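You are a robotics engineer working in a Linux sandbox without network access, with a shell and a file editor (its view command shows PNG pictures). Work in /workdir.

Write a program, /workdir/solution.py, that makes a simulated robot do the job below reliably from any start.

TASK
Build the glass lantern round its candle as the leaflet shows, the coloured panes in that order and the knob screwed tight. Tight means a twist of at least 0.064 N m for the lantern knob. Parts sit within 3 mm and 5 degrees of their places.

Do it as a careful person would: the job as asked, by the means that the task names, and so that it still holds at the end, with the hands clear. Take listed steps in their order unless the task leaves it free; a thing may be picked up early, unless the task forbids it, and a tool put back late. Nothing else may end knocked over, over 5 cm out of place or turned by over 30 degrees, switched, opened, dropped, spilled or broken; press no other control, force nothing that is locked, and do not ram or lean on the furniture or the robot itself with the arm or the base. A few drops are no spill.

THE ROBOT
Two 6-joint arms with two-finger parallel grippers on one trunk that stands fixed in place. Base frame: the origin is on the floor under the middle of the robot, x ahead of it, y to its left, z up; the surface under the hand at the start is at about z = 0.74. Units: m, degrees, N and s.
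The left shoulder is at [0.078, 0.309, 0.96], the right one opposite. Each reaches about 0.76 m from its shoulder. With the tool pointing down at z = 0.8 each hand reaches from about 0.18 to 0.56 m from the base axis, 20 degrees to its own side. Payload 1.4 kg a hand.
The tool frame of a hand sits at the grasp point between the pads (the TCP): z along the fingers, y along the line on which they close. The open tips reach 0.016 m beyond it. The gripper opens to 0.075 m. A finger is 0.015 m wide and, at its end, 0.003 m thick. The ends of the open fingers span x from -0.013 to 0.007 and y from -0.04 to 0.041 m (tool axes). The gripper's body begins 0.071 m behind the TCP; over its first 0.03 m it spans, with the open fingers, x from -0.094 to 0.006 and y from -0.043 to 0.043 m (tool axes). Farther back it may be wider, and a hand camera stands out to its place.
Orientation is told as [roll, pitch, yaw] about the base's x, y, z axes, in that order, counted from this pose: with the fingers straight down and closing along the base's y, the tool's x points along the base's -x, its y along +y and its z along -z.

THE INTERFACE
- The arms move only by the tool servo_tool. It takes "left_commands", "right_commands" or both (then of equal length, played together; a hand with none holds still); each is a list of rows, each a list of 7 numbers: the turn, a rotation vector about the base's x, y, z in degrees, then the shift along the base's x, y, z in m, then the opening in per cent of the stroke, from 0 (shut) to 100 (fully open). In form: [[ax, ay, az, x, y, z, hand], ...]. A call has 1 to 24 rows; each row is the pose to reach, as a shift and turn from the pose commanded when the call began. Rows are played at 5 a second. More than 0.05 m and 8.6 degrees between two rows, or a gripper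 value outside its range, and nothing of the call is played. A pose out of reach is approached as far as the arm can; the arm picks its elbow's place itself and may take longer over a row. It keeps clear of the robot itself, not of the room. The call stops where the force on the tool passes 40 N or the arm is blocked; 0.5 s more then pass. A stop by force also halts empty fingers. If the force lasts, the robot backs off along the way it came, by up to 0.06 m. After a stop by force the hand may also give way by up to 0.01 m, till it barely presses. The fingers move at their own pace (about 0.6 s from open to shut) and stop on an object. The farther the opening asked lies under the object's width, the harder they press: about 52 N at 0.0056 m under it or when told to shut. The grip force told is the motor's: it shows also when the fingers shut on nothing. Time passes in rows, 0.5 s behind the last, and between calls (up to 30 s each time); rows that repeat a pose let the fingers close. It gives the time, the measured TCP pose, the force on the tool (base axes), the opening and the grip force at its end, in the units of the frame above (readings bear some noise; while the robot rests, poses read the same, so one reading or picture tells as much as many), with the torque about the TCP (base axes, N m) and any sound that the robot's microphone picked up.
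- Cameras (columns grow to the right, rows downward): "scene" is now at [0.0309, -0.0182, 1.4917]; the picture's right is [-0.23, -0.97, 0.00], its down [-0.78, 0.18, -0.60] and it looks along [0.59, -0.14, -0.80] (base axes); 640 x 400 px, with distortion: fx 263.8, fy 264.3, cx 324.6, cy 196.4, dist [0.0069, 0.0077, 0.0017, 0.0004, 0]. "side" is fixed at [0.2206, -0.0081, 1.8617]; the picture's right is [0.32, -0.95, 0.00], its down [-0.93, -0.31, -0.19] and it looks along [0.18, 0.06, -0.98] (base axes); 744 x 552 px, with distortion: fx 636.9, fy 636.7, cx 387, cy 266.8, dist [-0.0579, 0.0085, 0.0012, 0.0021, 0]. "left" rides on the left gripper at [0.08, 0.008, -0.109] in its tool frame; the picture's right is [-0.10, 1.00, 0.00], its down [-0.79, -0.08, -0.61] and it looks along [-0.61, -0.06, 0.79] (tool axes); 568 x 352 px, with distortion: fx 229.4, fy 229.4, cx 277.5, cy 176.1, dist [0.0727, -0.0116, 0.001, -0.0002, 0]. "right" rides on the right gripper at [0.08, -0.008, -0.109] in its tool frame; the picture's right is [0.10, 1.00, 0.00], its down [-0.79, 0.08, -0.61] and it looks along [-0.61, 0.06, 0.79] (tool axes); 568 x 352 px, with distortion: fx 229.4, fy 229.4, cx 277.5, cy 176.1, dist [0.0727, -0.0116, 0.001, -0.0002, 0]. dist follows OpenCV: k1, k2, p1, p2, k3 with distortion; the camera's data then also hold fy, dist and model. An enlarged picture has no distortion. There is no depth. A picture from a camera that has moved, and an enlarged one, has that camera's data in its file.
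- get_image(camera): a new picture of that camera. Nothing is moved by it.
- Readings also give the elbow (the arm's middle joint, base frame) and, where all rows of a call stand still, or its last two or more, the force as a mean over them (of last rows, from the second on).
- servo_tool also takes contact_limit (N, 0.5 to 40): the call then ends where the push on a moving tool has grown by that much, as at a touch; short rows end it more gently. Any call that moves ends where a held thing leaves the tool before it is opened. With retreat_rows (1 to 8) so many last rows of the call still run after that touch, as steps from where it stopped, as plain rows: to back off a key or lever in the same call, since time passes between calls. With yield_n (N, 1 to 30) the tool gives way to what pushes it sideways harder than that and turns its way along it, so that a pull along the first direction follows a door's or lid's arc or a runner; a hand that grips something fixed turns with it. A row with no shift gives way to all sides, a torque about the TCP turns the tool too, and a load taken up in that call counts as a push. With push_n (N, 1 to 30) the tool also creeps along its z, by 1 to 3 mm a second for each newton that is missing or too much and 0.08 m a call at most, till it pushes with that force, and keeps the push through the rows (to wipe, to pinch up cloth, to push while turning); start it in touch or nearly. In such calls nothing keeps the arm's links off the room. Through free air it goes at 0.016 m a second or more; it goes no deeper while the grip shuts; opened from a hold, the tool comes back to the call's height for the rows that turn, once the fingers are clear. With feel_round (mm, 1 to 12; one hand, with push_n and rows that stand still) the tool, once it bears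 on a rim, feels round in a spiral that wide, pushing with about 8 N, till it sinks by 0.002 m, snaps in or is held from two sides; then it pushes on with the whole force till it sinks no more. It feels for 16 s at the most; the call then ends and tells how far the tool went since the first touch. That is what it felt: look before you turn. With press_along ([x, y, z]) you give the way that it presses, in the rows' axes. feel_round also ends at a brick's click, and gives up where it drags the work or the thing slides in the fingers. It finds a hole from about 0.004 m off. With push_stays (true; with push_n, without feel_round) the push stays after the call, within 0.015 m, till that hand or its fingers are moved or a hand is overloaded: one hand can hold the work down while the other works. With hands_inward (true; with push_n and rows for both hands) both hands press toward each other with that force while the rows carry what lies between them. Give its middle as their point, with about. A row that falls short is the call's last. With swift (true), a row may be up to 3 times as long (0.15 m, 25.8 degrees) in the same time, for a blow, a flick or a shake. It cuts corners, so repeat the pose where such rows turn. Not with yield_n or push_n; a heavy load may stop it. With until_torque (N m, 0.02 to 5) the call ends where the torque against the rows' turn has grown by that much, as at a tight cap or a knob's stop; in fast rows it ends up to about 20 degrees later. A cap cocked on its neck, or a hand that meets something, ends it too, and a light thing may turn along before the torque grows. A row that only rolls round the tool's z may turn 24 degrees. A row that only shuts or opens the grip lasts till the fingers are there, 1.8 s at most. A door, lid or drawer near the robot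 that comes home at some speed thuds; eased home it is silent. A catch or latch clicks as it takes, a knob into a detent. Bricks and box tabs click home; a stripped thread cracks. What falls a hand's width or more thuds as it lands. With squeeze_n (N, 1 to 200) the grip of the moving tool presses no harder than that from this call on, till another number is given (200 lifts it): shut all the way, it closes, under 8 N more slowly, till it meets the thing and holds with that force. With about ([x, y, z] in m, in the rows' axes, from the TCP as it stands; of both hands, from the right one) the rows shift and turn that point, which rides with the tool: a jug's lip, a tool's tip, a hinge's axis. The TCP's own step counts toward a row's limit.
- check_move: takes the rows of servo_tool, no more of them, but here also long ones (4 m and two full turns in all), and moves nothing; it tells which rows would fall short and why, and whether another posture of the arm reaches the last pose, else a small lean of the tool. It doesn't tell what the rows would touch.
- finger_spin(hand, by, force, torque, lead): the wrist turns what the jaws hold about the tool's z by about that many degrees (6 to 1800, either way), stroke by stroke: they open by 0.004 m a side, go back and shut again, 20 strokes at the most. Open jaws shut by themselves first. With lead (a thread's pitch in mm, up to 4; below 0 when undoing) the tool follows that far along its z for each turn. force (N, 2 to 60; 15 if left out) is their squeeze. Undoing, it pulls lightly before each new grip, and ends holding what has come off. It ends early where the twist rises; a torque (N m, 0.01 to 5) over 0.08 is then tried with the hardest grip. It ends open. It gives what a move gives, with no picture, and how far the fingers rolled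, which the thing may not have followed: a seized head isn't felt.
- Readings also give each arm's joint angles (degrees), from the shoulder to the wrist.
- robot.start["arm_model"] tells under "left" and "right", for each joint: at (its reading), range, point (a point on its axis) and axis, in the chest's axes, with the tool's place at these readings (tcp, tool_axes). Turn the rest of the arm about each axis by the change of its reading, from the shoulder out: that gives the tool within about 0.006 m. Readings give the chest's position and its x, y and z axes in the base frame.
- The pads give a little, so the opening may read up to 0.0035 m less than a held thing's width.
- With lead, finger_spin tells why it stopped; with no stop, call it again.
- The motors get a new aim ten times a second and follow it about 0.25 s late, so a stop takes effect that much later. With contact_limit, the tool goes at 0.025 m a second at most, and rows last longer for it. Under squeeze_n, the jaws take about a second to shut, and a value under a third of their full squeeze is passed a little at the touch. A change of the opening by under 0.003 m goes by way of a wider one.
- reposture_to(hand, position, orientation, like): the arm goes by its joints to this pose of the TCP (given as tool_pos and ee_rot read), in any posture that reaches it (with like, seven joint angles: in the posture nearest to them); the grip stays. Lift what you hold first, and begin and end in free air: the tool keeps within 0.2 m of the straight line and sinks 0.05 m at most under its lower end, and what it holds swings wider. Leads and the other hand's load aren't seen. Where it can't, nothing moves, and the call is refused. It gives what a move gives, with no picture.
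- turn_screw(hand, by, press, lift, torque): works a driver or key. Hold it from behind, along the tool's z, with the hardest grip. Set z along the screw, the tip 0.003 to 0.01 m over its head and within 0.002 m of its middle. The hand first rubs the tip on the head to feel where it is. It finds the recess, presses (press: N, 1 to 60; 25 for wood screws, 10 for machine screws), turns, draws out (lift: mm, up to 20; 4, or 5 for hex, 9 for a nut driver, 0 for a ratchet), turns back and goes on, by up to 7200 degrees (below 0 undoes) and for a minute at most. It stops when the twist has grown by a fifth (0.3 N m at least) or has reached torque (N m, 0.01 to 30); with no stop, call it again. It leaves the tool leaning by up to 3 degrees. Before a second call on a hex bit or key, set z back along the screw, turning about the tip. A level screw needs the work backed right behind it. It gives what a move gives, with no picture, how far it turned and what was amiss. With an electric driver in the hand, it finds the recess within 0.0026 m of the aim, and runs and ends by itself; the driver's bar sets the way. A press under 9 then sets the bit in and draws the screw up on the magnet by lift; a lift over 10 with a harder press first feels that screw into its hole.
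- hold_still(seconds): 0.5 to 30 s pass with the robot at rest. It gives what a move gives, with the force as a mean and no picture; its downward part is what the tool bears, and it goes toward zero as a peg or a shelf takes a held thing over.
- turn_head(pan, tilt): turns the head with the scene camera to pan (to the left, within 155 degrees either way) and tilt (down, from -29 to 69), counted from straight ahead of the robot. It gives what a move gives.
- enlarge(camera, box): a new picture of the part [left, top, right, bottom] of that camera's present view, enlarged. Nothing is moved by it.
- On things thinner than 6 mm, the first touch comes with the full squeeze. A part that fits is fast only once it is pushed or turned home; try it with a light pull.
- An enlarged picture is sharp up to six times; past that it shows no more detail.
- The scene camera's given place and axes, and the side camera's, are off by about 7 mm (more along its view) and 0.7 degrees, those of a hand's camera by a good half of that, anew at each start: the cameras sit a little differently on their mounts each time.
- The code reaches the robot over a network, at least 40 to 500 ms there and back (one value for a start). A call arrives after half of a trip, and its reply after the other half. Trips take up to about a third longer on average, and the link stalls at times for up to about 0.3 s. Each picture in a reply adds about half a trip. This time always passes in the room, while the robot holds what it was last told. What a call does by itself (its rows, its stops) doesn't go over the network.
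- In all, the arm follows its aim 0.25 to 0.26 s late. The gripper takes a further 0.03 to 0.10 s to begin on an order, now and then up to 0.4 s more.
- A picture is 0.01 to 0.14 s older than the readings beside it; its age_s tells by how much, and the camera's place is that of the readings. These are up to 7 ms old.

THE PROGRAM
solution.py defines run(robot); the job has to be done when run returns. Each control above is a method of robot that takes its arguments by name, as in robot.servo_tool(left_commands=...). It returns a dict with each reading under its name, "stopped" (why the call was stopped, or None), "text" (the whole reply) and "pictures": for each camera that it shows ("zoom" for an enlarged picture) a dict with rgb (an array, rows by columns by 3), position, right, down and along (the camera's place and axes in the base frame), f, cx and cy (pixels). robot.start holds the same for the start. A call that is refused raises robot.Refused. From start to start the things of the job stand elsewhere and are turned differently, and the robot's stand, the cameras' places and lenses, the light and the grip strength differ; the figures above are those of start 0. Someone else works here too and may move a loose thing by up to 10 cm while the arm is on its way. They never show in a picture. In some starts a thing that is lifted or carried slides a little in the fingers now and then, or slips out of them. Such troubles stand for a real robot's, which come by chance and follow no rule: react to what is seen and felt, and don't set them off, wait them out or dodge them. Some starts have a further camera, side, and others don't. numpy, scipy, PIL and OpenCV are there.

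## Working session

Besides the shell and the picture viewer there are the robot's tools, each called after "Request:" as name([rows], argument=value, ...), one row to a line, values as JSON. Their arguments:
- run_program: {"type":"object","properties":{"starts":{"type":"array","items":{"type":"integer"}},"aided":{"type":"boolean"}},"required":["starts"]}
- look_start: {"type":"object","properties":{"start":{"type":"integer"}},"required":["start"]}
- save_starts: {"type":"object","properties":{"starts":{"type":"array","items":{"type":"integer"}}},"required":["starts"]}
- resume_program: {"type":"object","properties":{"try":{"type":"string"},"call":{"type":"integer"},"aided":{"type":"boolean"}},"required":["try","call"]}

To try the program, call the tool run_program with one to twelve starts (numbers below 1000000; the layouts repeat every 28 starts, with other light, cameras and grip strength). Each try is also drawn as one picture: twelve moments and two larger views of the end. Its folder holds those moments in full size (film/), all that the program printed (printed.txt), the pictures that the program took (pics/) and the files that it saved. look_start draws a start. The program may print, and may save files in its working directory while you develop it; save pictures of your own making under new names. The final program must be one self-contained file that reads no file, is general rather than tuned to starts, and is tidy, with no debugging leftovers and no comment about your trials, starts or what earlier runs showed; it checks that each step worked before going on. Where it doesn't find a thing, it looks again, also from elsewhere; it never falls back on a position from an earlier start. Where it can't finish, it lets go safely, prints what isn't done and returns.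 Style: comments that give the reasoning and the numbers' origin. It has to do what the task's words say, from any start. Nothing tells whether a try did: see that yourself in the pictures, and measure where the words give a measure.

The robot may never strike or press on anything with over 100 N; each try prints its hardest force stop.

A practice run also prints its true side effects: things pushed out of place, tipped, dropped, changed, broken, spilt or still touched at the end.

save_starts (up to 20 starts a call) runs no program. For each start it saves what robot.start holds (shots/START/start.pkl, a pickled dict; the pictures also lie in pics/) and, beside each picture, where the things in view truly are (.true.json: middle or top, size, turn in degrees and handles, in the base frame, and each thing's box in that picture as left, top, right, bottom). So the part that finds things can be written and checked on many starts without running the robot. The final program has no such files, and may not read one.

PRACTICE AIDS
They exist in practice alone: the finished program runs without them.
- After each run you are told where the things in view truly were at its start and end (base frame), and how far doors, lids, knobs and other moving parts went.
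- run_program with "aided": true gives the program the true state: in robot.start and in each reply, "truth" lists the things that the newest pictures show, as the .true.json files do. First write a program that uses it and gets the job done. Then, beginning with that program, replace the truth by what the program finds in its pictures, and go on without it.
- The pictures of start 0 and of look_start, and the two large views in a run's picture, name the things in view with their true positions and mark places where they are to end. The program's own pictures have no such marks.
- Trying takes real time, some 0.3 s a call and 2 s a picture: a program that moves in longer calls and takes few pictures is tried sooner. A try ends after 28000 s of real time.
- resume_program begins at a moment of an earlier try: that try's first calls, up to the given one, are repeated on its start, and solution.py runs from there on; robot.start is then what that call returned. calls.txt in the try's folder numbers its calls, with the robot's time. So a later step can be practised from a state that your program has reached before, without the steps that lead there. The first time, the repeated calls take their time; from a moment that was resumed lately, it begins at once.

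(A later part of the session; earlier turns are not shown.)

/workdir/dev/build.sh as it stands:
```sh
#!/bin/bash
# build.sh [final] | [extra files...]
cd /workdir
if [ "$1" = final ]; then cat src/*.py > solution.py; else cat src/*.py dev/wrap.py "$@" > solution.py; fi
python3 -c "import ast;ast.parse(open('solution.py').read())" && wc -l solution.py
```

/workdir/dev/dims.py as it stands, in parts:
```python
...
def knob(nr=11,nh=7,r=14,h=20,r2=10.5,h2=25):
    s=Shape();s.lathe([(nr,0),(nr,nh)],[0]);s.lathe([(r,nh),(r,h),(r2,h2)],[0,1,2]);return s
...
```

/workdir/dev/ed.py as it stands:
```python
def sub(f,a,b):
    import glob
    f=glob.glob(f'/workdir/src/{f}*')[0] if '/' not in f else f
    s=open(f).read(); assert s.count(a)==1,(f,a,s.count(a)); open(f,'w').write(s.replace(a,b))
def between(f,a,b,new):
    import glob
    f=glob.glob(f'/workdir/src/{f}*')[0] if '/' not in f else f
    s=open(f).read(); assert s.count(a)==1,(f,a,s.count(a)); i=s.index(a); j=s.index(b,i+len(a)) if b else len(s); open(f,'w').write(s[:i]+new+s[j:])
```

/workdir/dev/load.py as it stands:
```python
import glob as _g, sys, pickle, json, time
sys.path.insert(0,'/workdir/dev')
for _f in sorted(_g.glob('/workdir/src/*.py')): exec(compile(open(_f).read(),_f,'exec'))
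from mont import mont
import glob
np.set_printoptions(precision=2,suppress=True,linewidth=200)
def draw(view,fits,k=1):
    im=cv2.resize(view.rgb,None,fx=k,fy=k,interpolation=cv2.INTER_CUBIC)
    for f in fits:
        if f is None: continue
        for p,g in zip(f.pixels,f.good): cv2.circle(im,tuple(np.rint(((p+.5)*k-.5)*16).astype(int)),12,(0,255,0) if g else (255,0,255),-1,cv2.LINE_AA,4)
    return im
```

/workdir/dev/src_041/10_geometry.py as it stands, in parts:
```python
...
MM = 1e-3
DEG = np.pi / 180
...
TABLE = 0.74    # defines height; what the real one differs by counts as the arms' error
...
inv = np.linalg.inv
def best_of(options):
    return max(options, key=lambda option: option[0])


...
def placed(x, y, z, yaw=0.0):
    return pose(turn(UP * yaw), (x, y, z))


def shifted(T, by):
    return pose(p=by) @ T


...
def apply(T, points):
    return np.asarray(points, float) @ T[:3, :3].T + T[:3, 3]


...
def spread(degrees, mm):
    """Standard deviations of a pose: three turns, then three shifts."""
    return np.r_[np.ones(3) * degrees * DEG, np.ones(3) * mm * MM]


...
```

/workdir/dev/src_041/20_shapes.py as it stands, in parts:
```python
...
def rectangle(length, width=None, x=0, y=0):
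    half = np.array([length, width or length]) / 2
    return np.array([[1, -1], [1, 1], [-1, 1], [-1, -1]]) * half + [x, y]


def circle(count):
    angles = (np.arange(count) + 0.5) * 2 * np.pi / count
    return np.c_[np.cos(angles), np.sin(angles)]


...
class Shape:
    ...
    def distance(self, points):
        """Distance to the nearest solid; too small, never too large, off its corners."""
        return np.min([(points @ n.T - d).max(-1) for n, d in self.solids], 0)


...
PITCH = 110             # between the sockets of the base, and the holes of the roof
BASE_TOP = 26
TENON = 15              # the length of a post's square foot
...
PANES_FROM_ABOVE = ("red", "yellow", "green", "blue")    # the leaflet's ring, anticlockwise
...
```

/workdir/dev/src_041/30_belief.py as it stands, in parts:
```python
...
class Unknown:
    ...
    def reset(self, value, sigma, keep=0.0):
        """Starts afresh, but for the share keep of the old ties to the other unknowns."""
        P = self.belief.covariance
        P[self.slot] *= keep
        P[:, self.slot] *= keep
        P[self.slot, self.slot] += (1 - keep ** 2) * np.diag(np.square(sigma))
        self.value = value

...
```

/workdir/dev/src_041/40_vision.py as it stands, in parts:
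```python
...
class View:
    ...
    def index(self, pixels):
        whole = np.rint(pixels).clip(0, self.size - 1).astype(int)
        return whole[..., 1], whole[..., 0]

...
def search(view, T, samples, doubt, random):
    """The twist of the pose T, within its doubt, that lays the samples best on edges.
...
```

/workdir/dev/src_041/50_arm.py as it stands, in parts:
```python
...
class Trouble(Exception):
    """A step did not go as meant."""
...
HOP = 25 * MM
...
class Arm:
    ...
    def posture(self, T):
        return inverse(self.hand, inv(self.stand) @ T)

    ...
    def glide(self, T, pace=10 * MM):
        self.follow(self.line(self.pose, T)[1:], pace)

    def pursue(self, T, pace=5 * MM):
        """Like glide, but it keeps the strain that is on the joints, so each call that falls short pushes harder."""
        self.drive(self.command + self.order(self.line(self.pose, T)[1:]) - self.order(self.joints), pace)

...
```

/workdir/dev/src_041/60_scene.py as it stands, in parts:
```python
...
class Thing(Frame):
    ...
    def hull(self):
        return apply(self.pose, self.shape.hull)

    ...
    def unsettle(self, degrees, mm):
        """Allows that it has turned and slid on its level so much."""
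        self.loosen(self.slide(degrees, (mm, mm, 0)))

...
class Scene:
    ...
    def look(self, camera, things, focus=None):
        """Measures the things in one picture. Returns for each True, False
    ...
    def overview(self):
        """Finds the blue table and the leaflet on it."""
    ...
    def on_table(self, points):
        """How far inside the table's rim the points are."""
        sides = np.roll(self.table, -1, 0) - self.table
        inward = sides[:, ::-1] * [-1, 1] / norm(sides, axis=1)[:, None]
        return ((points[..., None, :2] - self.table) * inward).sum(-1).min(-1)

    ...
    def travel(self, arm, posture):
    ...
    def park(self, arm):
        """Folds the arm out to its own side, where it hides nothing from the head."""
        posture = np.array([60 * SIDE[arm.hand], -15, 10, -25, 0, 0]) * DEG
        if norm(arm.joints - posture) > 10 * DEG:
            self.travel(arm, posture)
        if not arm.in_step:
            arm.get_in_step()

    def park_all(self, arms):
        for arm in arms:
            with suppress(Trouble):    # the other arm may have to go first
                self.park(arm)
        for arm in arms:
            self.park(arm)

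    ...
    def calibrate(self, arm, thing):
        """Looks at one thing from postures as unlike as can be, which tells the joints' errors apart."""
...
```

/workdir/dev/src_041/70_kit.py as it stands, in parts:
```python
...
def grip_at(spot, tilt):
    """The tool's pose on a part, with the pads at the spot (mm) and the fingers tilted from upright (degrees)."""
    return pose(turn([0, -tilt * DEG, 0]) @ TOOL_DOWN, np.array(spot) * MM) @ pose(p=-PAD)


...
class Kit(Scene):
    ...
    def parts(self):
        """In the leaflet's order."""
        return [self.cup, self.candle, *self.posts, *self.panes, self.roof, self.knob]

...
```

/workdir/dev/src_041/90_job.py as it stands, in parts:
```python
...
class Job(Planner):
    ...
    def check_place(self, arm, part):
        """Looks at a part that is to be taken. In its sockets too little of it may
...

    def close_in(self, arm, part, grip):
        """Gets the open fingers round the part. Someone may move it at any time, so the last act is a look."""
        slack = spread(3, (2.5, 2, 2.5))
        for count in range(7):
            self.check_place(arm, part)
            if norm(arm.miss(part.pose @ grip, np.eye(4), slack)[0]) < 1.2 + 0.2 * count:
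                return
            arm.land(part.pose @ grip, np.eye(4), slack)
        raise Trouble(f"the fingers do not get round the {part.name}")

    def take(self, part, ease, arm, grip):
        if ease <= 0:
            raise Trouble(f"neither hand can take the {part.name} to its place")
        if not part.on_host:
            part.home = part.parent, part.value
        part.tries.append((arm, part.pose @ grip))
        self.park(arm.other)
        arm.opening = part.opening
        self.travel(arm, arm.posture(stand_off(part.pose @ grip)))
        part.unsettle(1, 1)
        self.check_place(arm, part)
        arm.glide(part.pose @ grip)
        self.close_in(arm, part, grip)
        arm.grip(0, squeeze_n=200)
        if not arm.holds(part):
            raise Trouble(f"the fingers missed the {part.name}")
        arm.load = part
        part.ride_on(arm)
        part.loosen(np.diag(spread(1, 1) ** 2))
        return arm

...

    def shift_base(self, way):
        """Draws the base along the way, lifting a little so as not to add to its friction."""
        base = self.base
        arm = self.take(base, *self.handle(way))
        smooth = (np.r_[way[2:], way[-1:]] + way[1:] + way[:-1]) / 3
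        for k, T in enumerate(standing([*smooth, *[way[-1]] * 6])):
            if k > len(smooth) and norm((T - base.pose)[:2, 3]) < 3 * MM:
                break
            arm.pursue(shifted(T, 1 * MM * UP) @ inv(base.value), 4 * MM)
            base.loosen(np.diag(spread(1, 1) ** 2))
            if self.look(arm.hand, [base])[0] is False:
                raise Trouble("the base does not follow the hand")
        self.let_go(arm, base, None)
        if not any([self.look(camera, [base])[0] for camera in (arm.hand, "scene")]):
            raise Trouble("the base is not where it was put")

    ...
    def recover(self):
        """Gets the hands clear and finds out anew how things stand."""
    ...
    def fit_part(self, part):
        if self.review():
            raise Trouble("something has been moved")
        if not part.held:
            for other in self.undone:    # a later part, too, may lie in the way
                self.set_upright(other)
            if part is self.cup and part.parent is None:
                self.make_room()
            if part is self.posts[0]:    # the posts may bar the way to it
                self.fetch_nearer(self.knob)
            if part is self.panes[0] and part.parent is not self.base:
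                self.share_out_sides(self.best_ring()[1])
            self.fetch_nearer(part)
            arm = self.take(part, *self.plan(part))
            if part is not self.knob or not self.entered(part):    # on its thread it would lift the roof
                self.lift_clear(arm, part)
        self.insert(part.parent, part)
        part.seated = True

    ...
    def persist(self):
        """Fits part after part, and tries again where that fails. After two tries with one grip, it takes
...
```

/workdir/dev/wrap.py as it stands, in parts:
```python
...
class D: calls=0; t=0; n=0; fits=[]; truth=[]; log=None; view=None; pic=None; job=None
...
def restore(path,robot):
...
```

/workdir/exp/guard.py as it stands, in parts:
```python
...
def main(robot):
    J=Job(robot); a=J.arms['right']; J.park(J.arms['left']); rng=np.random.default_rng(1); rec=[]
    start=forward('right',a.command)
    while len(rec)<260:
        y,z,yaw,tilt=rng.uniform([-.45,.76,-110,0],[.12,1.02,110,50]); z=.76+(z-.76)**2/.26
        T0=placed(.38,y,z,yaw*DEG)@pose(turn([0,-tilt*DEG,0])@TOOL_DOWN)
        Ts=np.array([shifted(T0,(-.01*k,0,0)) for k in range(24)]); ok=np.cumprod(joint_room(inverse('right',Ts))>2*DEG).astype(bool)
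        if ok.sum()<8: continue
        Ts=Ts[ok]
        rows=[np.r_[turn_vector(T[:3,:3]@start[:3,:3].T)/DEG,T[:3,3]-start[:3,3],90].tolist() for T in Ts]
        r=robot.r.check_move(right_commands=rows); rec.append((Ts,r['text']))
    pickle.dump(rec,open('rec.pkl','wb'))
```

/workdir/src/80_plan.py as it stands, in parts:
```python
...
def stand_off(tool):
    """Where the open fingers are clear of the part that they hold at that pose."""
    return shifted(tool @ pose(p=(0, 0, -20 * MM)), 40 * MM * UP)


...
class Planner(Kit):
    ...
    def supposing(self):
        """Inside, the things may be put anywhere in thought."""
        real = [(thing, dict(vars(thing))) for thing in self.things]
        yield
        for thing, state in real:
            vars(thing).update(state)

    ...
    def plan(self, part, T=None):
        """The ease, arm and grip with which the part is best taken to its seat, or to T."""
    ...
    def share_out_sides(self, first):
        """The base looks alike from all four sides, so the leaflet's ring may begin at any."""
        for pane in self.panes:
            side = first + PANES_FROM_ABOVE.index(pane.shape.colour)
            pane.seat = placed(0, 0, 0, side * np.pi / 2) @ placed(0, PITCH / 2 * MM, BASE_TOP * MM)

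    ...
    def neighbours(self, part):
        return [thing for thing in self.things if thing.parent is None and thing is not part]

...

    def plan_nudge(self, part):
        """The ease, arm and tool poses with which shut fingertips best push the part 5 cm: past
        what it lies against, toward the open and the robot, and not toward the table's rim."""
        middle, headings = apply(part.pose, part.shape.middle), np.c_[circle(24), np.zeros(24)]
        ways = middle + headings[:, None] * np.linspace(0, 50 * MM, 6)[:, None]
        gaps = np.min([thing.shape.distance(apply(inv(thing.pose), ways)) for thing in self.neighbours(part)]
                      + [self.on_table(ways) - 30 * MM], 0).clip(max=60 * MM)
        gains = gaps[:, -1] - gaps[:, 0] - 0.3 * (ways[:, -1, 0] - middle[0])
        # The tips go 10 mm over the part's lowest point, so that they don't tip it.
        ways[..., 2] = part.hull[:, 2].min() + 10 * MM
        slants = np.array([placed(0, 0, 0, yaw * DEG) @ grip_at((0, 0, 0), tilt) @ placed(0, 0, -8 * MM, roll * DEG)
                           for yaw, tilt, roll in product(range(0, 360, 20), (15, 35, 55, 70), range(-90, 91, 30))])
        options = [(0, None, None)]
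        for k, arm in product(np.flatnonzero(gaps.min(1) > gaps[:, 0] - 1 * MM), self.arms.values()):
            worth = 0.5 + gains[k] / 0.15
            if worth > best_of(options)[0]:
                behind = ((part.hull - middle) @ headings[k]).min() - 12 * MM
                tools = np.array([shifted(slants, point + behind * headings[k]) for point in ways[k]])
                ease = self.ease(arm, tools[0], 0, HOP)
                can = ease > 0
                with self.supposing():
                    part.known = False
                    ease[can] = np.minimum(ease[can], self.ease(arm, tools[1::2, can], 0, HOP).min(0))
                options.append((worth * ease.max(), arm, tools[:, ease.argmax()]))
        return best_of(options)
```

```bash
cd /workdir && python3 - <<'E'
exec(open('dev/ed.py').read())
between('80','    def plan_nudge(self, part):',None,'''    def outlets(self, part):
        """Straight ways along which the part can be pushed into the open without nearing anything, each with
        its worth. The table's rim counts as 3 cm nearer than it is; ways toward the robot are worth more."""
        lengths = np.arange(0, 0.2, 0.01)
        for direction in np.c_[circle(36), np.zeros(36)]:
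            way = apply(part.pose, part.shape.middle) + np.outer(lengths, direction)
            gaps = np.array([thing.shape.distance(apply(inv(thing.pose), way)) for thing in self.neighbours(part)]
                            + [self.on_table(way) - 30 * MM])
            free = np.cumprod((gaps > gaps[:, :1].clip(max=part.shape.radius) - 1 * MM).all(0))
            gains = gaps.min(0).clip(max=60 * MM) - lengths * (0.2 + 0.15 * direction[0])
            worths = free * (0.5 + 10 * (gains - gains[0])) * (lengths > 25 * MM)
            yield worths.max(), direction, lengths[worths.argmax()]

    def plan_nudge(self, part):
        """The ease, arm and tool poses with which shut fingertips best push the part into the open. They
        begin 12 mm behind it, go 1 cm over its foot so as not to tip it, and 7 cm at the most."""
        middle = apply(part.pose, part.shape.middle)
        foot = np.r_[middle[:2], part.hull[:, 2].min() + 10 * MM]
        slants = np.array([placed(*foot, yaw * DEG) @ grip_at((0, 0, 0), tilt) @ placed(0, 0, -8 * MM, roll * DEG)
                           for yaw, tilt, roll in product(range(0, 360, 15), range(10, 71, 12), range(-90, 91, 30))])
        best = 0, None, None
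        for (worth, direction, length), arm in product(self.outlets(part), self.arms.values()):
            if worth > best[0]:
                behind = ((part.hull - middle) @ direction).min()
                tools = np.array([shifted(slants, (behind + along) * direction)
                                  for along in np.linspace(-12 * MM, min(length, 70 * MM), 5)])
                ease = self.ease(arm, tools[0], 0, HOP)
                with self.supposing():
                    part.known, can = False, ease > 0
                    ease[can] = np.minimum(ease[can], self.ease(arm, tools[1:, can], 0, HOP).min(0))
                best = best_of([best, (worth * ease.max(), arm, tools[:, ease.argmax()])])
        return best
''')
sub('90','''    def shift_base(self, way):''','''    def nudge(self, part):
        """Pushes a small part out of a spot where no open finger fits beside it."""
        ease, arm, tools = self.plan_nudge(part)
        if ease <= 0:
            return
        steps = inv(part.pose) @ tools
        self.park(arm.other)
        arm.opening = 1 * MM
        self.travel(arm, arm.posture(stand_off(tools[0])))
        part.unsettle(1, 1)
        self.check_place(arm, part)
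        arm.glide(part.pose @ steps[0])
        self.close_in(arm, part, steps[0])
        for tool in part.pose @ steps[1:]:
            arm.pursue(tool, 3 * MM)
        part.known = False
        raise Trouble(f"the {part.name} had to be pushed clear")

    def shift_base(self, way):''')
sub('90','''            arm = self.take(part, *self.plan(part))
            if part is not self.knob''','''            ease, arm, grip = self.plan(part)
            if ease <= 0 and part in (self.cup, self.candle, self.knob) and part.hull[:, 2].min() < TABLE + 8 * MM:
                self.nudge(part)
            self.take(part, ease, arm, grip)
            if part is not self.knob''')
E
export OMP_NUM_THREADS=1; (timeout 550 python3 dev/t_nudge.py 1 6 > /tmp/n1.txt 2>&1 & timeout 550 python3 dev/t_nudge.py 12 17 > /tmp/n2.txt 2>&1; wait); cat /tmp/n1.txt /tmp/n2.txt; grep -c . runs/037_*/printed.txt | tr '\n' ' '; grep -H "Not fitted" runs/037_*/printed.txt
```

```text
1 [ 92. -25.] gap 1 nudge r 0.38 h85 tilt34 17+9s nudge r 0.38 h84 tilt58 16+9s nudge l 0.40 h-85 tilt46 15+9s nudge r 0.45 h84 tilt46 15+9s
1 [-67.  95.] gap 6 GRIP
1 [89. 51.] gap 0 nudge l 0.40 h-85 tilt46 15+8s nudge r 0.38 h84 tilt58 15+9s nudge l 0.40 h-65 tilt46 15+9s GRIP
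1 [105.  -8.] gap 15 nudge l 0.46 h-55 tilt46 16+9s GRIP
1 [ 91. -94.] gap 10 nudge r 0.78 h-145 tilt22 14+6s GRIP
1 [ 54. -90.] gap 0 nudge r 0.53 h-5 tilt34 16+9s GRIP
1 [95. 63.] gap 3 nudge l 0.55 h-65 tilt34 17+9s GRIP
1 [-57.  97.] gap 7 nudge l 0.58 h14 tilt46 18+3s nudge l 0.16 h45 tilt46 15+3s GRIP
6 [   3. -100.] gap 7 nudge r 0.62 h-145 tilt46 14+8s GRIP
6 [-114.   28.] gap 12 nudge l 0.05 h-65 tilt10 16+2s nudge r 0.26 h95 tilt46 17+3s STUCK
6 [-113.   67.] gap 9 STUCK
6 [ -23. -117.] gap 14 GRIP
12 [-90. -42.] gap 9 nudge l 0.45 h-85 tilt34 16+7s GRIP
12 [109. -11.] gap 9 STUCK
12 [101.  10.] gap 8 STUCK
12 [78. 51.] gap 0 nudge l 0.26 h-54 tilt34 14+6s nudge l 0.17 h-75 tilt46 14+6s STUCK
12 [-71.  71.] gap 1 nudge l 0.25 h35 tilt21 13+5s GRIP
12 [99.  1.] gap 3 STUCK
12 [-98. -25.] gap 10 nudge l 0.47 h-104 tilt34 14+6s GRIP
12 [ 54. -79.] gap 3 GRIP
17 [-106.   86.] gap 11 nudge l 0.29 h-84 tilt46 16+1s STUCK
17 [-87.  74.] gap 0 STUCK
17 [-84. -67.] gap 2 nudge l 0.13 h-84 tilt21 17+1s GRIP
17 [-104.   50.] gap 5 STUCK
17 [94. 51.] gap 11 nudge l 0.44 h-75 tilt34 16+10s nudge l 0.32 h-55 tilt46 16+9s nudge r 0.37 h95 tilt34 15+7s nudge l 0.47 h-65 tilt34 15+6s
17 [ 12. 109.] gap 15 nudge l 0.21 h85 tilt46 15+5s GRIP
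runs/037_start15/printed.txt:9 runs/037_start152/printed.txt:4 runs/037_start169/printed.txt:14 runs/037_start171/printed.txt:13 runs/037_start172/printed.txt:13 runs/037_start174/printed.txt:13 runs/037_start175/printed.txt:4 runs/037_start177/printed.txt:3 runs/037_start5/printed.txt:14 runs/037_start9/printed.txt:13 runs/037_start169/printed.txt:Not fitted: knob.
runs/037_start171/printed.txt:Not fitted: knob.
runs/037_start172/printed.txt:Not fitted: knob.
runs/037_start174/printed.txt:Not fitted: roof, knob.
```

```bash
cd /workdir && python3 - <<'E'
exec(open('dev/ed.py').read())
sub('80','''        """The ease, arm and tool poses with which shut fingertips best push the part into the open. They
        begin 12 mm behind it, go 1 cm over its foot so as not to tip it, and 7 cm at the most."""''','''        """The ease, arm and tool poses with which shut fingertips best push the part into
        the open. They begin 12 mm behind it, and keep 1 cm over its foot so as not to tip it."""''')
sub('80','np.linspace(-12 * MM, min(length, 70 * MM), 5)','np.linspace(-12 * MM, length, 6)')
sub('80','lengths = np.arange(0, 0.2, 0.01)','lengths = np.arange(0, 0.15, 0.01)')
E
for s in 169 171; do grep -n "CHECKPOINT\|identify.*True" runs/037_start$s/log.txt | grep -A8 "CHECKPOINT recover" | head -12 | cut -c1-220; done; sed -n 1,30p dev/off.py
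```

```text
81:79 t130 CHECKPOINT recover
94:109 t143   identify scene cup 0.5 fallen ['1.00/113', '1.00/110', '0.97/114', '0.96/106'] True [408. -35. 777.] [0. 0. 1.] []
97:111 t163   identify right cup 0.63 fallen ['0.99/136', '0.99/88', '0.92/95', '0.82/83'] True [406. -34. 782.] [0.   0.01 1.  ] []
99:112 t171 CHECKPOINT fit_part cup
123:134 t222 CHECKPOINT make_room
133:143 t243 CHECKPOINT enter right cup
180:173 t292 CHECKPOINT fit_part candle
186:177 t292 CHECKPOINT recover
196:192 t310   identify scene roof 0.63  ['0.94/516'] True [ 512. -266.  777.] [ 0. -0.  1.] []
197:192 t310 CHECKPOINT fit_part candle
208:203 t337 CHECKPOINT enter left candle
242:225 t367 CHECKPOINT fit_part post 4
629:476 t904 CHECKPOINT recover
631:479 t904   identify scene roof 0.63  ['0.98/271'] True [539. -27. 777.] [ 0. -0.  1.] []
636:484 t915   identify scene roof 0.63  ['0.99/287'] True [539. -27. 777.] [ 0. -0.  1.] []
637:484 t915 CHECKPOINT fit_part roof
648:495 t941 CHECKPOINT enter right roof
685:519 t982 CHECKPOINT fit_part knob
695:528 t1004 CHECKPOINT enter right knob
701:531 t1011 CHECKPOINT recover
713:560 t1023   identify scene knob 0.5 fallen ['0.68/184', '0.65/168', '0.63/145', '0.61/148'] True [459. 260. 789.] [ 0.6 -0.8  0.1] []
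720:581 t1060   identify left knob 0.5 fallen ['0.85/140', '0.68/202', '0.68/139', '0.66/140'] True [ 705. -298.  754.] [-0.87  0.48  0.08] []
723:584 t1082   identify right knob 0.63 fallen ['0.90/153', '0.63/190', '0.58/212', '0.59/178'] True [ 705. -299.  753.] [-0.88  0.48  0.08] []
726:588 t1100 CHECKPOINT fit_part knob
# offline: load a checkpoint
exec(open('/workdir/dev/load.py').read())
import os; os.makedirs('/tmp/off',exist_ok=True); os.chdir('/tmp/off')
exec(open('/workdir/dev/wrap.py').read())
def say(*a): print(*a)
class Refused(Exception): pass
def ck(run,n=None):
    fs=sorted(glob.glob(f'/workdir/runs/{run}/dbg/ck*.pkl')); return restore(fs[-1] if n is None else f'/workdir/runs/{run}/dbg/ck{n:04d}.pkl',None)
def pic(run,call):
    ns=[int(l.split()[0]) for l in open(f'/workdir/runs/{run}/calls.txt') if 'enlarge' in l]
    fs=sorted(glob.glob(f'/workdir/runs/{run}/pics/*_zoom.json'),key=lambda f:int(os.path.basename(f).split('_')[0]))
    f=fs[ns.index(call)-(len(ns)-len(fs))]; p=json.load(open(f)); p['rgb']=cv2.imread(f[:-4]+'png')[...,::-1]; return p
def relook(J,run,call,cam,things):
    p=pic(run,call); J.robot=types.SimpleNamespace(enlarge=lambda **k:{'pictures':{'zoom':p}}); D.calls=call
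    return J.look(cam,things)
```

```bash
cd /workdir && grep -n "CHECKPOINT\|identify.*knob.*True" runs/037_start169/log.txt | grep -A9 "CHECKPOINT enter .* knob" | head -12 | cut -c1-220
cat > /tmp/x_res2.py <<'E'
def main(robot):
    J=Job(robot); J.mishaps=Trouble,robot.Refused,np.linalg.LinAlgError; D.calls=599
    J.park_all(J.arms.values()); J.overview()
    for t in (J.pane_holder,J.post_holder): J.search(t)
    J.base.reset(placed(.360,.028,TABLE,3*DEG),spread(.05,.1)); J.base.unsettle(1,1); J.base.known=True
    for p,(x,y) in zip(J.posts,rectangle(PITCH)): p.seat=placed(x*MM,y*MM,(BASE_TOP-TENON)*MM)
    J.share_out_sides(-PANES_FROM_ABOVE.index('red'))
    for p in J.parts[:-1]: p.parent=p.host; p.reset(p.seat,spread(.5,.5)); p.known=p.seated=True; p.home=None,np.eye(4)
    for k in range(2): J.look('scene',[J.roof,J.base])
    for a in J.arms.values(): J.calibrate(a,J.roof); J.park(a); J.calibrate(a,J.pane_holder); J.park(a)
    J.knob.home=None,placed(.36,-.16,TABLE)
    J.recover(); J.persist(); J.park_all(J.arms.values()); print(J.undone)
_J=Job.__init__
def init_(s,robot):
    import json
    P={}
    for c in ('scene','left','right'):
        f=f'/workdir/runs/041_start2801/pics/000_{c}'; P[c]=json.load(open(f+'.json')); P[c]['rgb']=cv2.imread(f+'.png')
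    _J(s,robot)
E
ls runs/041_start2801/pics | grep -v zoom | head; sed -i '/^_J=Job/,$d' /tmp/x_res2.py
python3 - <<'E'
s=open('/tmp/x_res2.py').read()
s=s.replace("    J=Job(robot);","    robot.start=dict(robot.start); robot.start['pictures']={c:robot.get_image(camera=c)['pictures'][c] for c in ('scene','left','right')}\n    J=Job(robot);").replace('D.calls=599','D.calls=602')
open('/tmp/x_res2.py','w').write(s)
E
bash dev/build.sh /tmp/x_res2.py
```

```text
1001:760 t1325 CHECKPOINT enter left knob
1007:763 t1331 CHECKPOINT recover
1019:792 t1343   identify scene knob 0.5 fallen ['0.62/194', '0.53/180', '0.56/104', '0.43/214'] True [466. 146. 833.] [-0.17 -0.92 -0.36] []
1030:832 t1397   identify left knob 0.5 fallen ['0.62/219', '0.50/213', '0.49/213', '0.46/217'] True [522. 302. 794.] [0.17 0.89 0.43] []
1037:853 t1429   identify right knob 0.5 fallen ['0.81/171', '0.76/170', '0.71/150', '0.70/123'] True [435. -71. 753.] [-0.89 -0.45  0.08] []
1040:855 t1446   identify right knob 0.63 fallen ['0.86/144', '0.76/152', '0.71/144', '0.69/143'] True [435. -71. 753.] [-0.89 -0.44  0.1 ] []
1042:856 t1454 CHECKPOINT fit_part knob
1046:857 t1454 CHECKPOINT recover
1054:877 t1454   identify scene knob 0.5 fallen ['0.64/200', '0.64/199', '0.53/200', '0.53/199'] True [463. 145. 837.] [-0.18 -0.92 -0.36] []
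1069:935 t1548   identify right knob 0.5 fallen ['0.92/177', '0.91/176', '0.89/176', '0.78/176'] True [434. -71. 753.] [-0.89 -0.44  0.08] []
000_left.json
000_left.png
000_right.json
000_right.png
000_scene.json
000_scene.png
000_side.json
000_side.png
2526 solution.py
```

Request:
resume_program(try="041_start2801", call=599)

```text
start 2801: the program ran to its end; ended at 3360 s after 990 calls; force stops 0; side effects: none; picture: runs/042_start2801/film.png
truly, at the start (base frame, m): lantern base middle [0.423, -0.025, 0.753], turned 12.0 degrees; grooved post middle [0.386, 0.303, 0.824], turned -92.0 degrees; grooved post middle [0.384, 0.249, 0.824], turned -92.0 degrees; grooved post middle [0.382, 0.195, 0.824], turned -92.0 degrees; grooved post middle [0.38, 0.141, 0.824], turned -92.0 degrees; red glass pane middle [0.53, 0.206, 0.809], turned -11.0 degrees; yellow glass pane middle [0.546, 0.285, 0.809], turned -11.0 degrees; green glass pane middle [0.522, 0.165, 0.809], turned -11.0 degrees; blue glass pane middle [0.538, 0.243, 0.809], turned -11.0 degrees; brass candle cup middle [0.368, -0.228, 0.756], turned 92.0 degrees; cream pillar candle middle [0.567, 0.069, 0.778], turned 85.0 degrees; lantern roof middle [0.508, -0.274, 0.776], turned 23.0 degrees; lantern knob middle [0.371, -0.153, 0.754], turned -124.0 degrees; post holder middle [0.383, 0.222, 0.752], turned -92.0 degrees; red centring cap middle [0.524, 0.65, 0.747], turned -90.0 degrees; pane holder middle [0.534, 0.225, 0.754], turned -101.0 degrees
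truly, at the end (base frame, m): lantern base middle [0.36, 0.027, 0.753], turned 2.0 degrees; grooved post middle [0.413, 0.084, 0.826], turned -88.0 degrees; grooved post middle [0.303, 0.081, 0.826], turned -88.0 degrees; grooved post middle [0.307, -0.03, 0.826], turned -179.0 degrees; grooved post middle [0.417, -0.026, 0.826], turned -88.0 degrees; red glass pane middle [0.358, 0.082, 0.827], turned 1.0 degrees; yellow glass pane middle [0.305, 0.025, 0.827], turned -89.0 degrees; green glass pane middle [0.362, -0.028, 0.827], turned 1.0 degrees; blue glass pane middle [0.415, 0.028, 0.827], turned -89.0 degrees; brass candle cup middle [0.361, 0.027, 0.766], turned 110.0 degrees; cream pillar candle middle [0.361, 0.026, 0.793], turned 63.0 degrees; lantern roof middle [0.36, 0.027, 0.928], turned 1.0 degrees; lantern knob middle [0.36, 0.027, 0.969], turned -112.0 degrees; purple votive candle middle [0.374, -0.64, 0.774], turned -90.0 degrees; purple votive candle middle [0.374, -0.715, 0.774], turned -90.0 degrees; pink face cloth middle [0.43, -0.489, 0.757], its own corners [[0.424, -0.398, 0.743], [0.391, -0.513, 0.743], [0.5, -0.517, 0.753], [0.522, -0.401, 0.743]], 42% lying open
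At the knob: the knob had to be pushed clear.
At the knob: the knob had to be pushed clear.
At the knob: the knob had to be pushed clear.
At the knob: the knob had to be pushed clear.
At the knob: the knob is not to be seen.
At the knob: the knob had to be pushed clear.
The knob has taken a twist of 0.21 N m.
[]
```

```bash
cd /workdir && grep "CHECKPOINT\|identify.*knob.*True\|pursue\|> take\|ROBOT\|TROUBLE" runs/042_start2801/log.txt | grep -v "identify scene" | sed 's/fallen \[\('"'"'[^ ]*\) .*\] True/\1/' | cut -c1-150 | head -110
```

```text
644 t1317 CHECKPOINT recover
700 t1374   identify left knob 0.5 '0.92/145', [452. 103. 748.] [-0.76  0.65  0.06] []
702 t1398   identify left knob 0.63 '0.85/170', [450. 103. 753.] [-0.76  0.65  0.08] []
703 t1408 CHECKPOINT fit_part knob
713 t1454   pursue l [439 125 757] err [-2.9  1.  -2.7] [-0.1  0.1 -0.1] F [-2.5, 1.0, 0.0] [-0.05, 0.01, -0.02]
714 t1457   pursue l [452 115 760] err [0.1 1.2 0.1] [ 0.1 -0.3  0.3] F [-2.2, 0.9, 0.2] [0.01, -0.03, 0.0]
715 t1460   pursue l [463 103 760] err [ 0.2 -0.3  0.1] [ 0.  -0.2  0.2] F [-1.3, 0.2, 0.2] [-0.01, -0.02, -0.04]
716 t1463   pursue l [473  93 759] err [ 0.7  0.5 -0.4] [-0.   0.  -0.3] F [-0.7, 0.5, 0.8] [-0.02, -0.04, 0.0]
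717 t1466   pursue l [483  82 760] err [ 0.2 -0.4  0.4] [-0.1  0.1 -0.4] F [-1.1, 0.2, 0.7] [0.0, 0.0, -0.01]
717 t1466 TROUBLE in fit_part knob : the knob had to be pushed clear
717 t1466 CHECKPOINT recover
801 t1581   identify left knob 0.5 '0.85/129', [467.  64. 752.] [0.01 1.   0.08] []
803 t1605   identify left knob 0.63 '0.83/136', [466.  65. 754.] [0.03 1.   0.07] []
804 t1614 CHECKPOINT fit_part knob
814 t1663   pursue l [452  91 756] err [-1.8  1.7 -1.4] [-0.2  0.  -0.1] F [-1.4, 0.9, 0.2] [-0.01, 0.03, 0.01]
815 t1665   pursue l [461  82 757] err [-0.3  0.  -0.1] [-0.2  0.3 -0.1] F [-1.6, 1.2, 0.6] [-0.01, -0.02, -0.03]
816 t1668   pursue l [468  74 757] err [-1.1 -0.1 -0.2] [ 0.1 -0.1  0.2] F [-1.7, 0.0, -0.3] [0.0, -0.06, -0.02]
817 t1670   pursue l [478  67 757] err [ 1.1 -0.3 -0.1] [ 0.1 -0.2  0.1] F [-0.7, 0.3, 0.0] [0.01, 0.0, 0.0]
818 t1673   pursue l [483  61 757] err [-0.4  0.7 -0.3] [ 0.1 -0.1  0.1] F [-1.1, 0.2, 0.6] [0.0, 0.02, -0.01]
818 t1673 TROUBLE in fit_part knob : the knob had to be pushed clear
818 t1673 CHECKPOINT recover
886 t1771   identify left knob 0.5 '0.71/170', [480.  44. 779.] [-0.57  0.42 -0.7 ] []
888 t1793   identify left knob 0.63 '0.85/163', [493.  31. 754.] [0.52 0.85 0.07] []
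890 t1804 CHECKPOINT fit_part knob
900 t1846   pursue l [491  61 760] err [-0.4  0.7 -0.3] [-0.1  0.2 -0.1] F [-1.8, 1.1, 0.7] [-0.02, -0.01, 0.02]
901 t1849   pursue l [493  53 760] err [ 0.7  1.3 -0.3] [ 0.2 -0.2 -0.2] F [-1.4, 1.0, 0.2] [-0.02, -0.02, -0.04]
902 t1852   pursue l [493  43 760] err [-0.1  0.2 -0.1] [ 0.  -0.1  0.3] F [-1.3, 1.1, 0.1] [-0.02, 0.01, 0.0]
903 t1854   pursue l [494  34 761] err [ 0.5 -0.8  0.9] [-0.2 -0.3  0.2] F [-2.2, 1.1, 1.4] [-0.01, 0.0, -0.01]
904 t1857   pursue l [495  27 760] err [0.8 0.2 0.2] [-0.1 -0.1 -0.4] F [-1.3, 0.9, 1.0] [-0.01, -0.02, 0.01]
904 t1857 TROUBLE in fit_part knob : the knob had to be pushed clear
904 t1857 CHECKPOINT recover
974 t1956   identify left knob 0.5 '0.88/169', [483.  10. 753.] [0.7  0.71 0.08] []
977 t1983   identify right knob 0.63 '0.91/187', [483.   9. 754.] [0.7  0.71 0.07] []
981 t2001 CHECKPOINT fit_part knob
991 t2045   pursue r [477 -24 759] err [-0.5 -1.4 -1. ] [ 0.  -0.1  0.3] F [-1.4, 0.2, 0.0] [0.0, -0.01, -0.01]
992 t2047   pursue r [480 -15 760] err [ 0.2 -0.8 -0.1] [ 0.1  0.  -0.2] F [0.7, 0.0, -0.1] [-0.03, 0.01, 0.02]
993 t2050   pursue r [483  -5 762] err [0.7 1.3 1.6] [ 0.4 -0.3 -0.1] F [-2.5, -0.5, 0.4] [0.02, -0.01, 0.0]
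994 t2052   pursue r [484   1 760] err [-0.3 -0.6 -0.6] [0.  0.1 0.2] F [-1.8, -1.4, 0.5] [0.01, 0.01, 0.03]
995 t2055   pursue r [487   9 760] err [-0.2 -0.5 -0.2] [0.  0.1 0.3] F [-1.8, -0.6, 0.5] [0.03, -0.02, 0.0]
995 t2055 TROUBLE in fit_part knob : the knob had to be pushed clear
995 t2055 CHECKPOINT recover
1100 t2207   identify right knob 0.5 '0.69/185', [930. 361. 774.] [0.54 0.01 0.84] []
1143 t2322 TROUBLE in search knob : the knob is not to be seen
1143 t2322 CHECKPOINT recover
1240 t2452   identify right knob 0.5 '0.94/197', [472.  25. 753.] [0.52 0.85 0.07] []
1242 t2480   identify left knob 0.63 '0.92/176', [472.  25. 753.] [0.52 0.85 0.08] []
1245 t2497 CHECKPOINT fit_part knob
1254 t2537   pursue r [459  -1 756] err [0.6 0.7 1.1] [ 0.5 -0.1  0.3] F [-1.2, 0.0, 0.9] [0.04, 0.0, -0.01]
1255 t2540   pursue r [463   3 753] err [-1.1 -0.5 -1. ] [-0.1 -0.2 -0.1] F [-1.0, -1.0, 0.4] [0.04, 0.01, 0.01]
1256 t2542   pursue r [471   9 755] err [ 1.2 -0.5  0.8] [-0.  -0.3 -0. ] F [-0.9, -1.7, 1.1] [0.0, -0.03, 0.02]
1257 t2545   pursue r [476  16 754] err [-0.2  0.1  0. ] [0.1 0.1 0.1] F [-1.1, -1.0, 0.3] [0.01, -0.02, -0.03]
1258 t2547   pursue r [483  22 755] err [0.9 0.8 0.7] [0.3 0.  0.1] F [-0.6, -0.4, 1.4] [0.03, -0.01, 0.0]
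1258 t2547 TROUBLE in fit_part knob : the knob had to be pushed clear
1258 t2547 CHECKPOINT recover
1323 t2626   identify left knob 0.5 '0.85/163', [482.  52. 753.] [-0.    1.    0.08] []
1325 t2649   identify left knob 0.63 '0.84/143', [481.  50. 754.] [-0.02  1.    0.08] []
1327 t2661 CHECKPOINT fit_part knob
1329 t2661 > take left knob ease 0.11 tilt 75 pad [ 0.93  0.25 16.26] q [-22.  62. -26. -33. -13. 114.]
1338 t2700   pursue l [476  52 781] err [ -5.5   2.1 -15.4] [0.6 1.7 0. ] F [0.0, -0.5, -0.5] [0.0, -0.06, -0.03]
1339 t2703   pursue l [482  51 795] err [ 0.7  0.9 -1.4] [0.5 0.1 0.2] F [0.9, 0.8, -1.7] [0.01, -0.02, 0.02]
1344 t2711   pursue l [531  20 777] err [ 0.8 -0.3  1.8] [-0.  0. -0.] F [-0.7, -0.2, -0.9] [-0.03, 0.0, -0.03]
1345 t2714   pursue l [531  19 763] err [ 0.9 -0.8  3.8] [-0.2 -0.1  0. ] F [0.2, 0.5, 1.8] [0.08, 0.0, -0.01]
1349 t2720 > take left knob ease 0.44 tilt 55 pad [ 0.79  0.21 16.57] q [-25.  69. -43. -41. -28. -62.]
1358 t2748   pursue l [528  28 776] err [ -6.1   2.9 -19.7] [0.9 1.8 0. ] F [-0.9, -0.4, -0.7] [-0.01, -0.03, 0.0]
1359 t2751   pursue l [535  25 798] err [0.8 0.2 1.7] [0.2 0.1 0. ] F [-0.2, -0.5, -1.2] [-0.02, 0.01, -0.01]
1365 t2772   pursue l [ 400 -140  775] err [-1.3  0.2 -0.3] [ 0.2  0.1 -0.2] F [0.0, 1.3, -0.5] [0.01, -0.02, -0.05]
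1366 t2775   pursue l [ 403 -141  761] err [ 1.1 -0.8  4.2] [-0.1 -0.2 -0. ] F [-0.2, -0.2, 1.6] [0.04, 0.06, -0.01]
1367 t2777   pursue l [ 403 -141  761] err [ 1.9 -0.7  3.8] [-0.1 -0.5  0.1] F [-1.4, 0.6, 2.4] [0.01, -0.02, -0.03]
1371 t2783 > take right knob ease 0.40 tilt 45 pad [ 0.68  0.18 16.71] q [  31.   29.   46. -111.  -20.  -25.]
1382 t2819   pursue r [ 396 -146  781] err [ -9.1  -5.5 -12.6] [-1.2  1.9  0. ] F [0.7, -0.5, -1.3] [0.0, 0.03, 0.02]
1383 t2822   pursue r [ 404 -141  792] err [-0.6 -0.2 -1.1] [-0.3  0.4  0. ] F [-0.6, 0.7, -0.3] [0.0, 0.02, 0.03]
1388 t2834   pursue r [529 -41 778] err [-1.5  0.1 -1.2] [-0.   0.6 -0.3] F [-0.2, 0.7, -0.1] [0.0, 0.01, 0.01]
1389 t2836   pursue r [532 -40 767] err [1.3 0.6 4.3] [ 0.1  0.1 -0.3] F [-0.6, 0.4, -0.4] [-0.02, 0.01, 0.03]
1390 t2838   pursue r [532 -40 767] err [0.9 0.4 4.1] [0.1 0.  0. ] F [-3.8, -0.1, 2.6] [-0.36, 0.03, -0.16]
1391 t2840   pursue r [532 -40 767] err [0.9 0.4 4. ] [0.2 0.  0. ] F [-1.8, -0.1, 4.6] [-0.49, 0.06, -0.13]
1395 t2847 > take left knob ease 0.79 tilt 40 pad [ 0.  0. 16.] q [-31.  62. -23. -72. -24. -32.]
1404 t2874   pursue l [523 -31 793] err [ -5.4   2.4 -21.4] [ 1.   1.7 -0. ] F [0.2, -1.4, -1.2] [-0.02, 0.0, -0.05]
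1405 t2876   pursue l [529 -34 817] err [ 0.6 -1.1  2.3] [ 0.   0.1 -0.1] F [2.1, 0.4, -0.9] [0.03, -0.02, -0.02]
1405 t2876 CHECKPOINT enter left knob
1425 t2919 CHECKPOINT screw left knob
```

```bash
cd /workdir && python3 - <<'E'
exec(open('dev/ed.py').read())
between('80','    def outlets(self, part):','    def plan_nudge(self, part):','''    def access(self, part, point):
        """The mean ease of gripping the part at the point, over all the ways that it may come to lie there."""
        tools = np.array([[placed(*point, yaw * DEG) @ grip_at((0, 0, 0), tilt) for tilt in range(-20, 61, 20)]
                          for yaw in range(0, 360, 30)])
        with self.supposing():
            part.known = False
            ease = np.max([self.ease(arm, tools, part.opening, HOP) for arm in self.arms.values()], (0, 2))
        return np.maximum(ease[:6], ease[6:]).clip(0).mean()

    def outlets(self, part):
        """Straight ways along which the part comes no nearer to anything that it is near, with the
        access at their ends, the best first. The table's rim counts as 3 cm nearer than it is."""
        lengths, ways = np.arange(0, 0.14, 0.01), []
        for direction in np.c_[circle(36), np.zeros(36)]:
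            way = apply(part.pose, part.shape.middle) + np.outer(lengths, direction)
            gaps = np.array([thing.shape.distance(apply(inv(thing.pose), way)) for thing in self.neighbours(part)]
                            + [self.on_table(way) - 30 * MM])
            free = np.cumprod((gaps > gaps[:, :1].clip(max=part.shape.radius) - 1 * MM).all(0))
            ways += [(self.access(part, way[k]), direction, lengths[k]) for k in (3, 7, 13) if free[k]]
        return sorted(ways, key=lambda way: -way[0])

''')
E
export OMP_NUM_THREADS=1; (timeout 570 python3 dev/t_nudge.py 1 6 > /tmp/n1.txt 2>&1 & timeout 570 python3 dev/t_nudge.py 12 17 > /tmp/n2.txt 2>&1; wait); cat /tmp/n1.txt /tmp/n2.txt
```

```text
1 [ 92. -25.] gap 1 STUCK
1 [ -13. -102.] gap 12 nudge r 0.59 h-25 tilt46 15+8s GRIP
1 [-67.  95.] gap 6 GRIP
1 [89. 51.] gap 0 nudge l 0.04 h85 tilt21 14+15s GRIP
1 [ 85. -86.] gap 1 GRIP
1 [ 91. -94.] gap 10 nudge r 0.68 h-124 tilt22 14+8s GRIP
1 [ 54. -90.] gap 0 nudge r 0.35 h-14 tilt46 14+13s GRIP
1 [95. 63.] gap 3 nudge l 0.18 h-65 tilt34 14+10s GRIP
6 [ -37. -109.] gap 4 GRIP
6 [82. 73.] gap 8 nudge l 0.05 h-35 tilt21 15+6s nudge l 0.19 h5 tilt34 15+6s GRIP
6 [  7. -98.] gap 4 nudge r 0.60 h-145 tilt34 13+10s GRIP
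6 [ 65. -87.] gap 11 nudge r 0.57 h-145 tilt46 14+8s GRIP
6 [-59.  79.] gap 2 nudge l 0.03 h35 tilt21 16+6s GRIP
6 [   3. -100.] gap 7 nudge r 0.56 h-145 tilt46 15+14s GRIP
6 [-114.   28.] gap 12 STUCK
6 [-96. -32.] gap 11 STUCK
12 [-90. -42.] gap 9 nudge l 0.60 h-85 tilt34 15+3s GRIP
12 [109. -11.] gap 9 STUCK
12 [101.  10.] gap 8 nudge l 0.00 h-34 tilt46 14+10s STUCK
12 [ 81. -78.] gap 8 nudge r 0.22 h-145 tilt46 14+5s GRIP
12 [-79. -57.] gap 3 nudge r 0.61 h-85 tilt34 13+4s GRIP
12 [-94. -30.] gap 8 GRIP
12 [96. 18.] gap 7 STUCK
12 [119. -67.] gap 15 GRIP
17 [ -87. -106.] gap 13 GRIP
17 [110. -44.] gap 12 nudge r 0.07 h55 tilt46 14+10s GRIP
17 [-100.   39.] gap 1 STUCK
17 [ -50. -104.] gap 1 GRIP
17 [-88. -53.] gap 6 STUCK
17 [ 11. -95.] gap 6 GRIP
17 [97. 40.] gap 12 nudge l 0.03 h-54 tilt46 15+12s GRIP
17 [-92. -37.] gap 4 STUCK
```

```bash
cd /workdir && python3 - <<'E'
exec(open('dev/ed.py').read())
sub('80','''        """Straight ways along which the part comes no nearer to anything that it is near, with the
        access at their ends, the best first. The table's rim counts as 3 cm nearer than it is."""''','''        """Straight ways along which the part comes no nearer to anything close by; the table's rim counts as
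        3 cm nearer than it is. Those with most access at their ends come first, and of equals the longer."""''')
sub('80','''            ways += [(self.access(part, way[k]), direction, lengths[k]) for k in (3, 7, 13) if free[k]]''','''            ways += [(self.access(part, way[k]) + 0.1 * lengths[k], direction, lengths[k])
                     for k in (3, 7, 13) if free[k]]''')
between('90','    def nudge(self, part):','    def shift_base(self, way):','''    def nudge(self, part):
        """Pushes a part out of a spot on the table where no open finger fits beside it. Returns whether it could."""
        ease, arm, tools = self.plan_nudge(part)
        if ease <= 0 or part.hull[:, 2].min() > TABLE + 8 * MM:
            return False
        steps = inv(part.pose) @ tools
        self.park(arm.other)
        arm.opening = 1 * MM
        self.approach(arm, part, steps[0])
        for tool in part.pose @ steps[1:]:
            arm.pursue(tool, 3 * MM)
        part.known = False
        return True

''')
sub('90','''            if ease <= 0 and part in (self.cup, self.candle, self.knob) and part.hull[:, 2].min() < TABLE + 8 * MM:
                self.nudge(part)
''','''            if ease <= 0 and part in (self.cup, self.candle, self.knob) and part.parent is None and self.nudge(part):
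                raise Trouble(f"the {part.name} had to be pushed clear")
''')
sub('90','''    def close_in(self, arm, part, grip):
        """Gets the open fingers round the part. Someone may move it at any time, so the last act is a look."""
        slack''','''    def approach(self, arm, part, grip):
        """Brings the tool to that pose on the part. Someone may move it at any time, so the last act is a look."""
        self.travel(arm, arm.posture(stand_off(part.pose @ grip)))
        part.unsettle(1, 1)
        self.check_place(arm, part)
        arm.glide(part.pose @ grip)
        slack''')
sub('90','''        self.travel(arm, arm.posture(stand_off(part.pose @ grip)))
        part.unsettle(1, 1)
        self.check_place(arm, part)
        arm.glide(part.pose @ grip)
        self.close_in(arm, part, grip)
''','''        self.approach(arm, part, grip)
''')
sub('90','the fingers do not get round the {part.name}','the fingers do not get to the {part.name}')
E
grep -n close_in src/* dev/*.py | grep -v solution_041; diff -r dev/src_041 src | head -150
cat > /tmp/x_res3.py <<'E'
_main2=main
def main(robot):
    if '2801' in os.getcwd(): return _main2(robot)
    J=restore('/workdir/runs/037_start169/dbg/ck0856.pkl',robot)
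    J.persist(); J.park_all(J.arms.values()); print(J.undone)
E
bash dev/build.sh /tmp/x_res2.py /tmp/x_res3.py
```

```text
diff -r dev/src_041/80_plan.py src/80_plan.py
263a264,305
> 
>     def access(self, part, point):
>         """The mean ease of gripping the part at the point, over all the ways that it may come to lie there."""
>         tools = np.array([[placed(*point, yaw * DEG) @ grip_at((0, 0, 0), tilt) for tilt in range(-20, 61, 20)]
>                           for yaw in range(0, 360, 30)])
>         with self.supposing():
>             part.known = False
>             ease = np.max([self.ease(arm, tools, part.opening, HOP) for arm in self.arms.values()], (0, 2))
>         return np.maximum(ease[:6], ease[6:]).clip(0).mean()
> 
>     def outlets(self, part):
>         """Straight ways along which the part comes no nearer to anything close by; the table's rim counts as
>         3 cm nearer than it is. Those with most access at their ends come first, and of equals the longer."""
>         lengths, ways = np.arange(0, 0.14, 0.01), []
>         for direction in np.c_[circle(36), np.zeros(36)]:
>             way = apply(part.pose, part.shape.middle) + np.outer(lengths, direction)
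>             gaps = np.array([thing.shape.distance(apply(inv(thing.pose), way)) for thing in self.neighbours(part)]
>                             + [self.on_table(way) - 30 * MM])
>             free = np.cumprod((gaps > gaps[:, :1].clip(max=part.shape.radius) - 1 * MM).all(0))
>             ways += [(self.access(part, way[k]) + 0.1 * lengths[k], direction, lengths[k])
>                      for k in (3, 7, 13) if free[k]]
>         return sorted(ways, key=lambda way: -way[0])
> 
>     def plan_nudge(self, part):
>         """The ease, arm and tool poses with which shut fingertips best push the part into
>         the open. They begin 12 mm behind it, and keep 1 cm over its foot so as not to tip it."""
>         middle = apply(part.pose, part.shape.middle)
>         foot = np.r_[middle[:2], part.hull[:, 2].min() + 10 * MM]
>         slants = np.array([placed(*foot, yaw * DEG) @ grip_at((0, 0, 0), tilt) @ placed(0, 0, -8 * MM, roll * DEG)
>                            for yaw, tilt, roll in product(range(0, 360, 15), range(10, 71, 12), range(-90, 91, 30))])
>         best = 0, None, None
>         for (worth, direction, length), arm in product(self.outlets(part), self.arms.values()):
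>             if worth > best[0]:
>                 behind = ((part.hull - middle) @ direction).min()
>                 tools = np.array([shifted(slants, (behind + along) * direction)
>                                   for along in np.linspace(-12 * MM, length, 6)])
>                 ease = self.ease(arm, tools[0], 0, HOP)
>                 with self.supposing():
>                     part.known, can = False, ease > 0
>                     ease[can] = np.minimum(ease[can], self.ease(arm, tools[1:, can], 0, HOP).min(0))
>                 best = best_of([best, (worth * ease.max(), arm, tools[:, ease.argmax()])])
>         return best
diff -r dev/src_041/90_job.py src/90_job.py
21,22c21,26
<     def close_in(self, arm, part, grip):
<         """Gets the open fingers round the part. Someone may move it at any time, so the last act is a look."""
---
>     def approach(self, arm, part, grip):
>         """Brings the tool to that pose on the part. Someone may move it at any time, so the last act is a look."""
>         self.travel(arm, arm.posture(stand_off(part.pose @ grip)))
>         part.unsettle(1, 1)
>         self.check_place(arm, part)
>         arm.glide(part.pose @ grip)
29c33
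<         raise Trouble(f"the fingers do not get round the {part.name}")
---
>         raise Trouble(f"the fingers do not get to the {part.name}")
39,43c43
<         self.travel(arm, arm.posture(stand_off(part.pose @ grip)))
<         part.unsettle(1, 1)
<         self.check_place(arm, part)
<         arm.glide(part.pose @ grip)
<         self.close_in(arm, part, grip)
---
>         self.approach(arm, part, grip)
324a325,338
>     def nudge(self, part):
>         """Pushes a part out of a spot on the table where no open finger fits beside it. Returns whether it could."""
>         ease, arm, tools = self.plan_nudge(part)
>         if ease <= 0 or part.hull[:, 2].min() > TABLE + 8 * MM:
>             return False
>         steps = inv(part.pose) @ tools
>         self.park(arm.other)
>         arm.opening = 1 * MM
>         self.approach(arm, part, steps[0])
>         for tool in part.pose @ steps[1:]:
>             arm.pursue(tool, 3 * MM)
>         part.known = False
>         return True
> 
437c451,454
<             arm = self.take(part, *self.plan(part))
---
>             ease, arm, grip = self.plan(part)
>             if ease <= 0 and part in (self.cup, self.candle, self.knob) and part.parent is None and self.nudge(part):
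>                 raise Trouble(f"the {part.name} had to be pushed clear")
>             self.take(part, ease, arm, grip)
2536 solution.py
```

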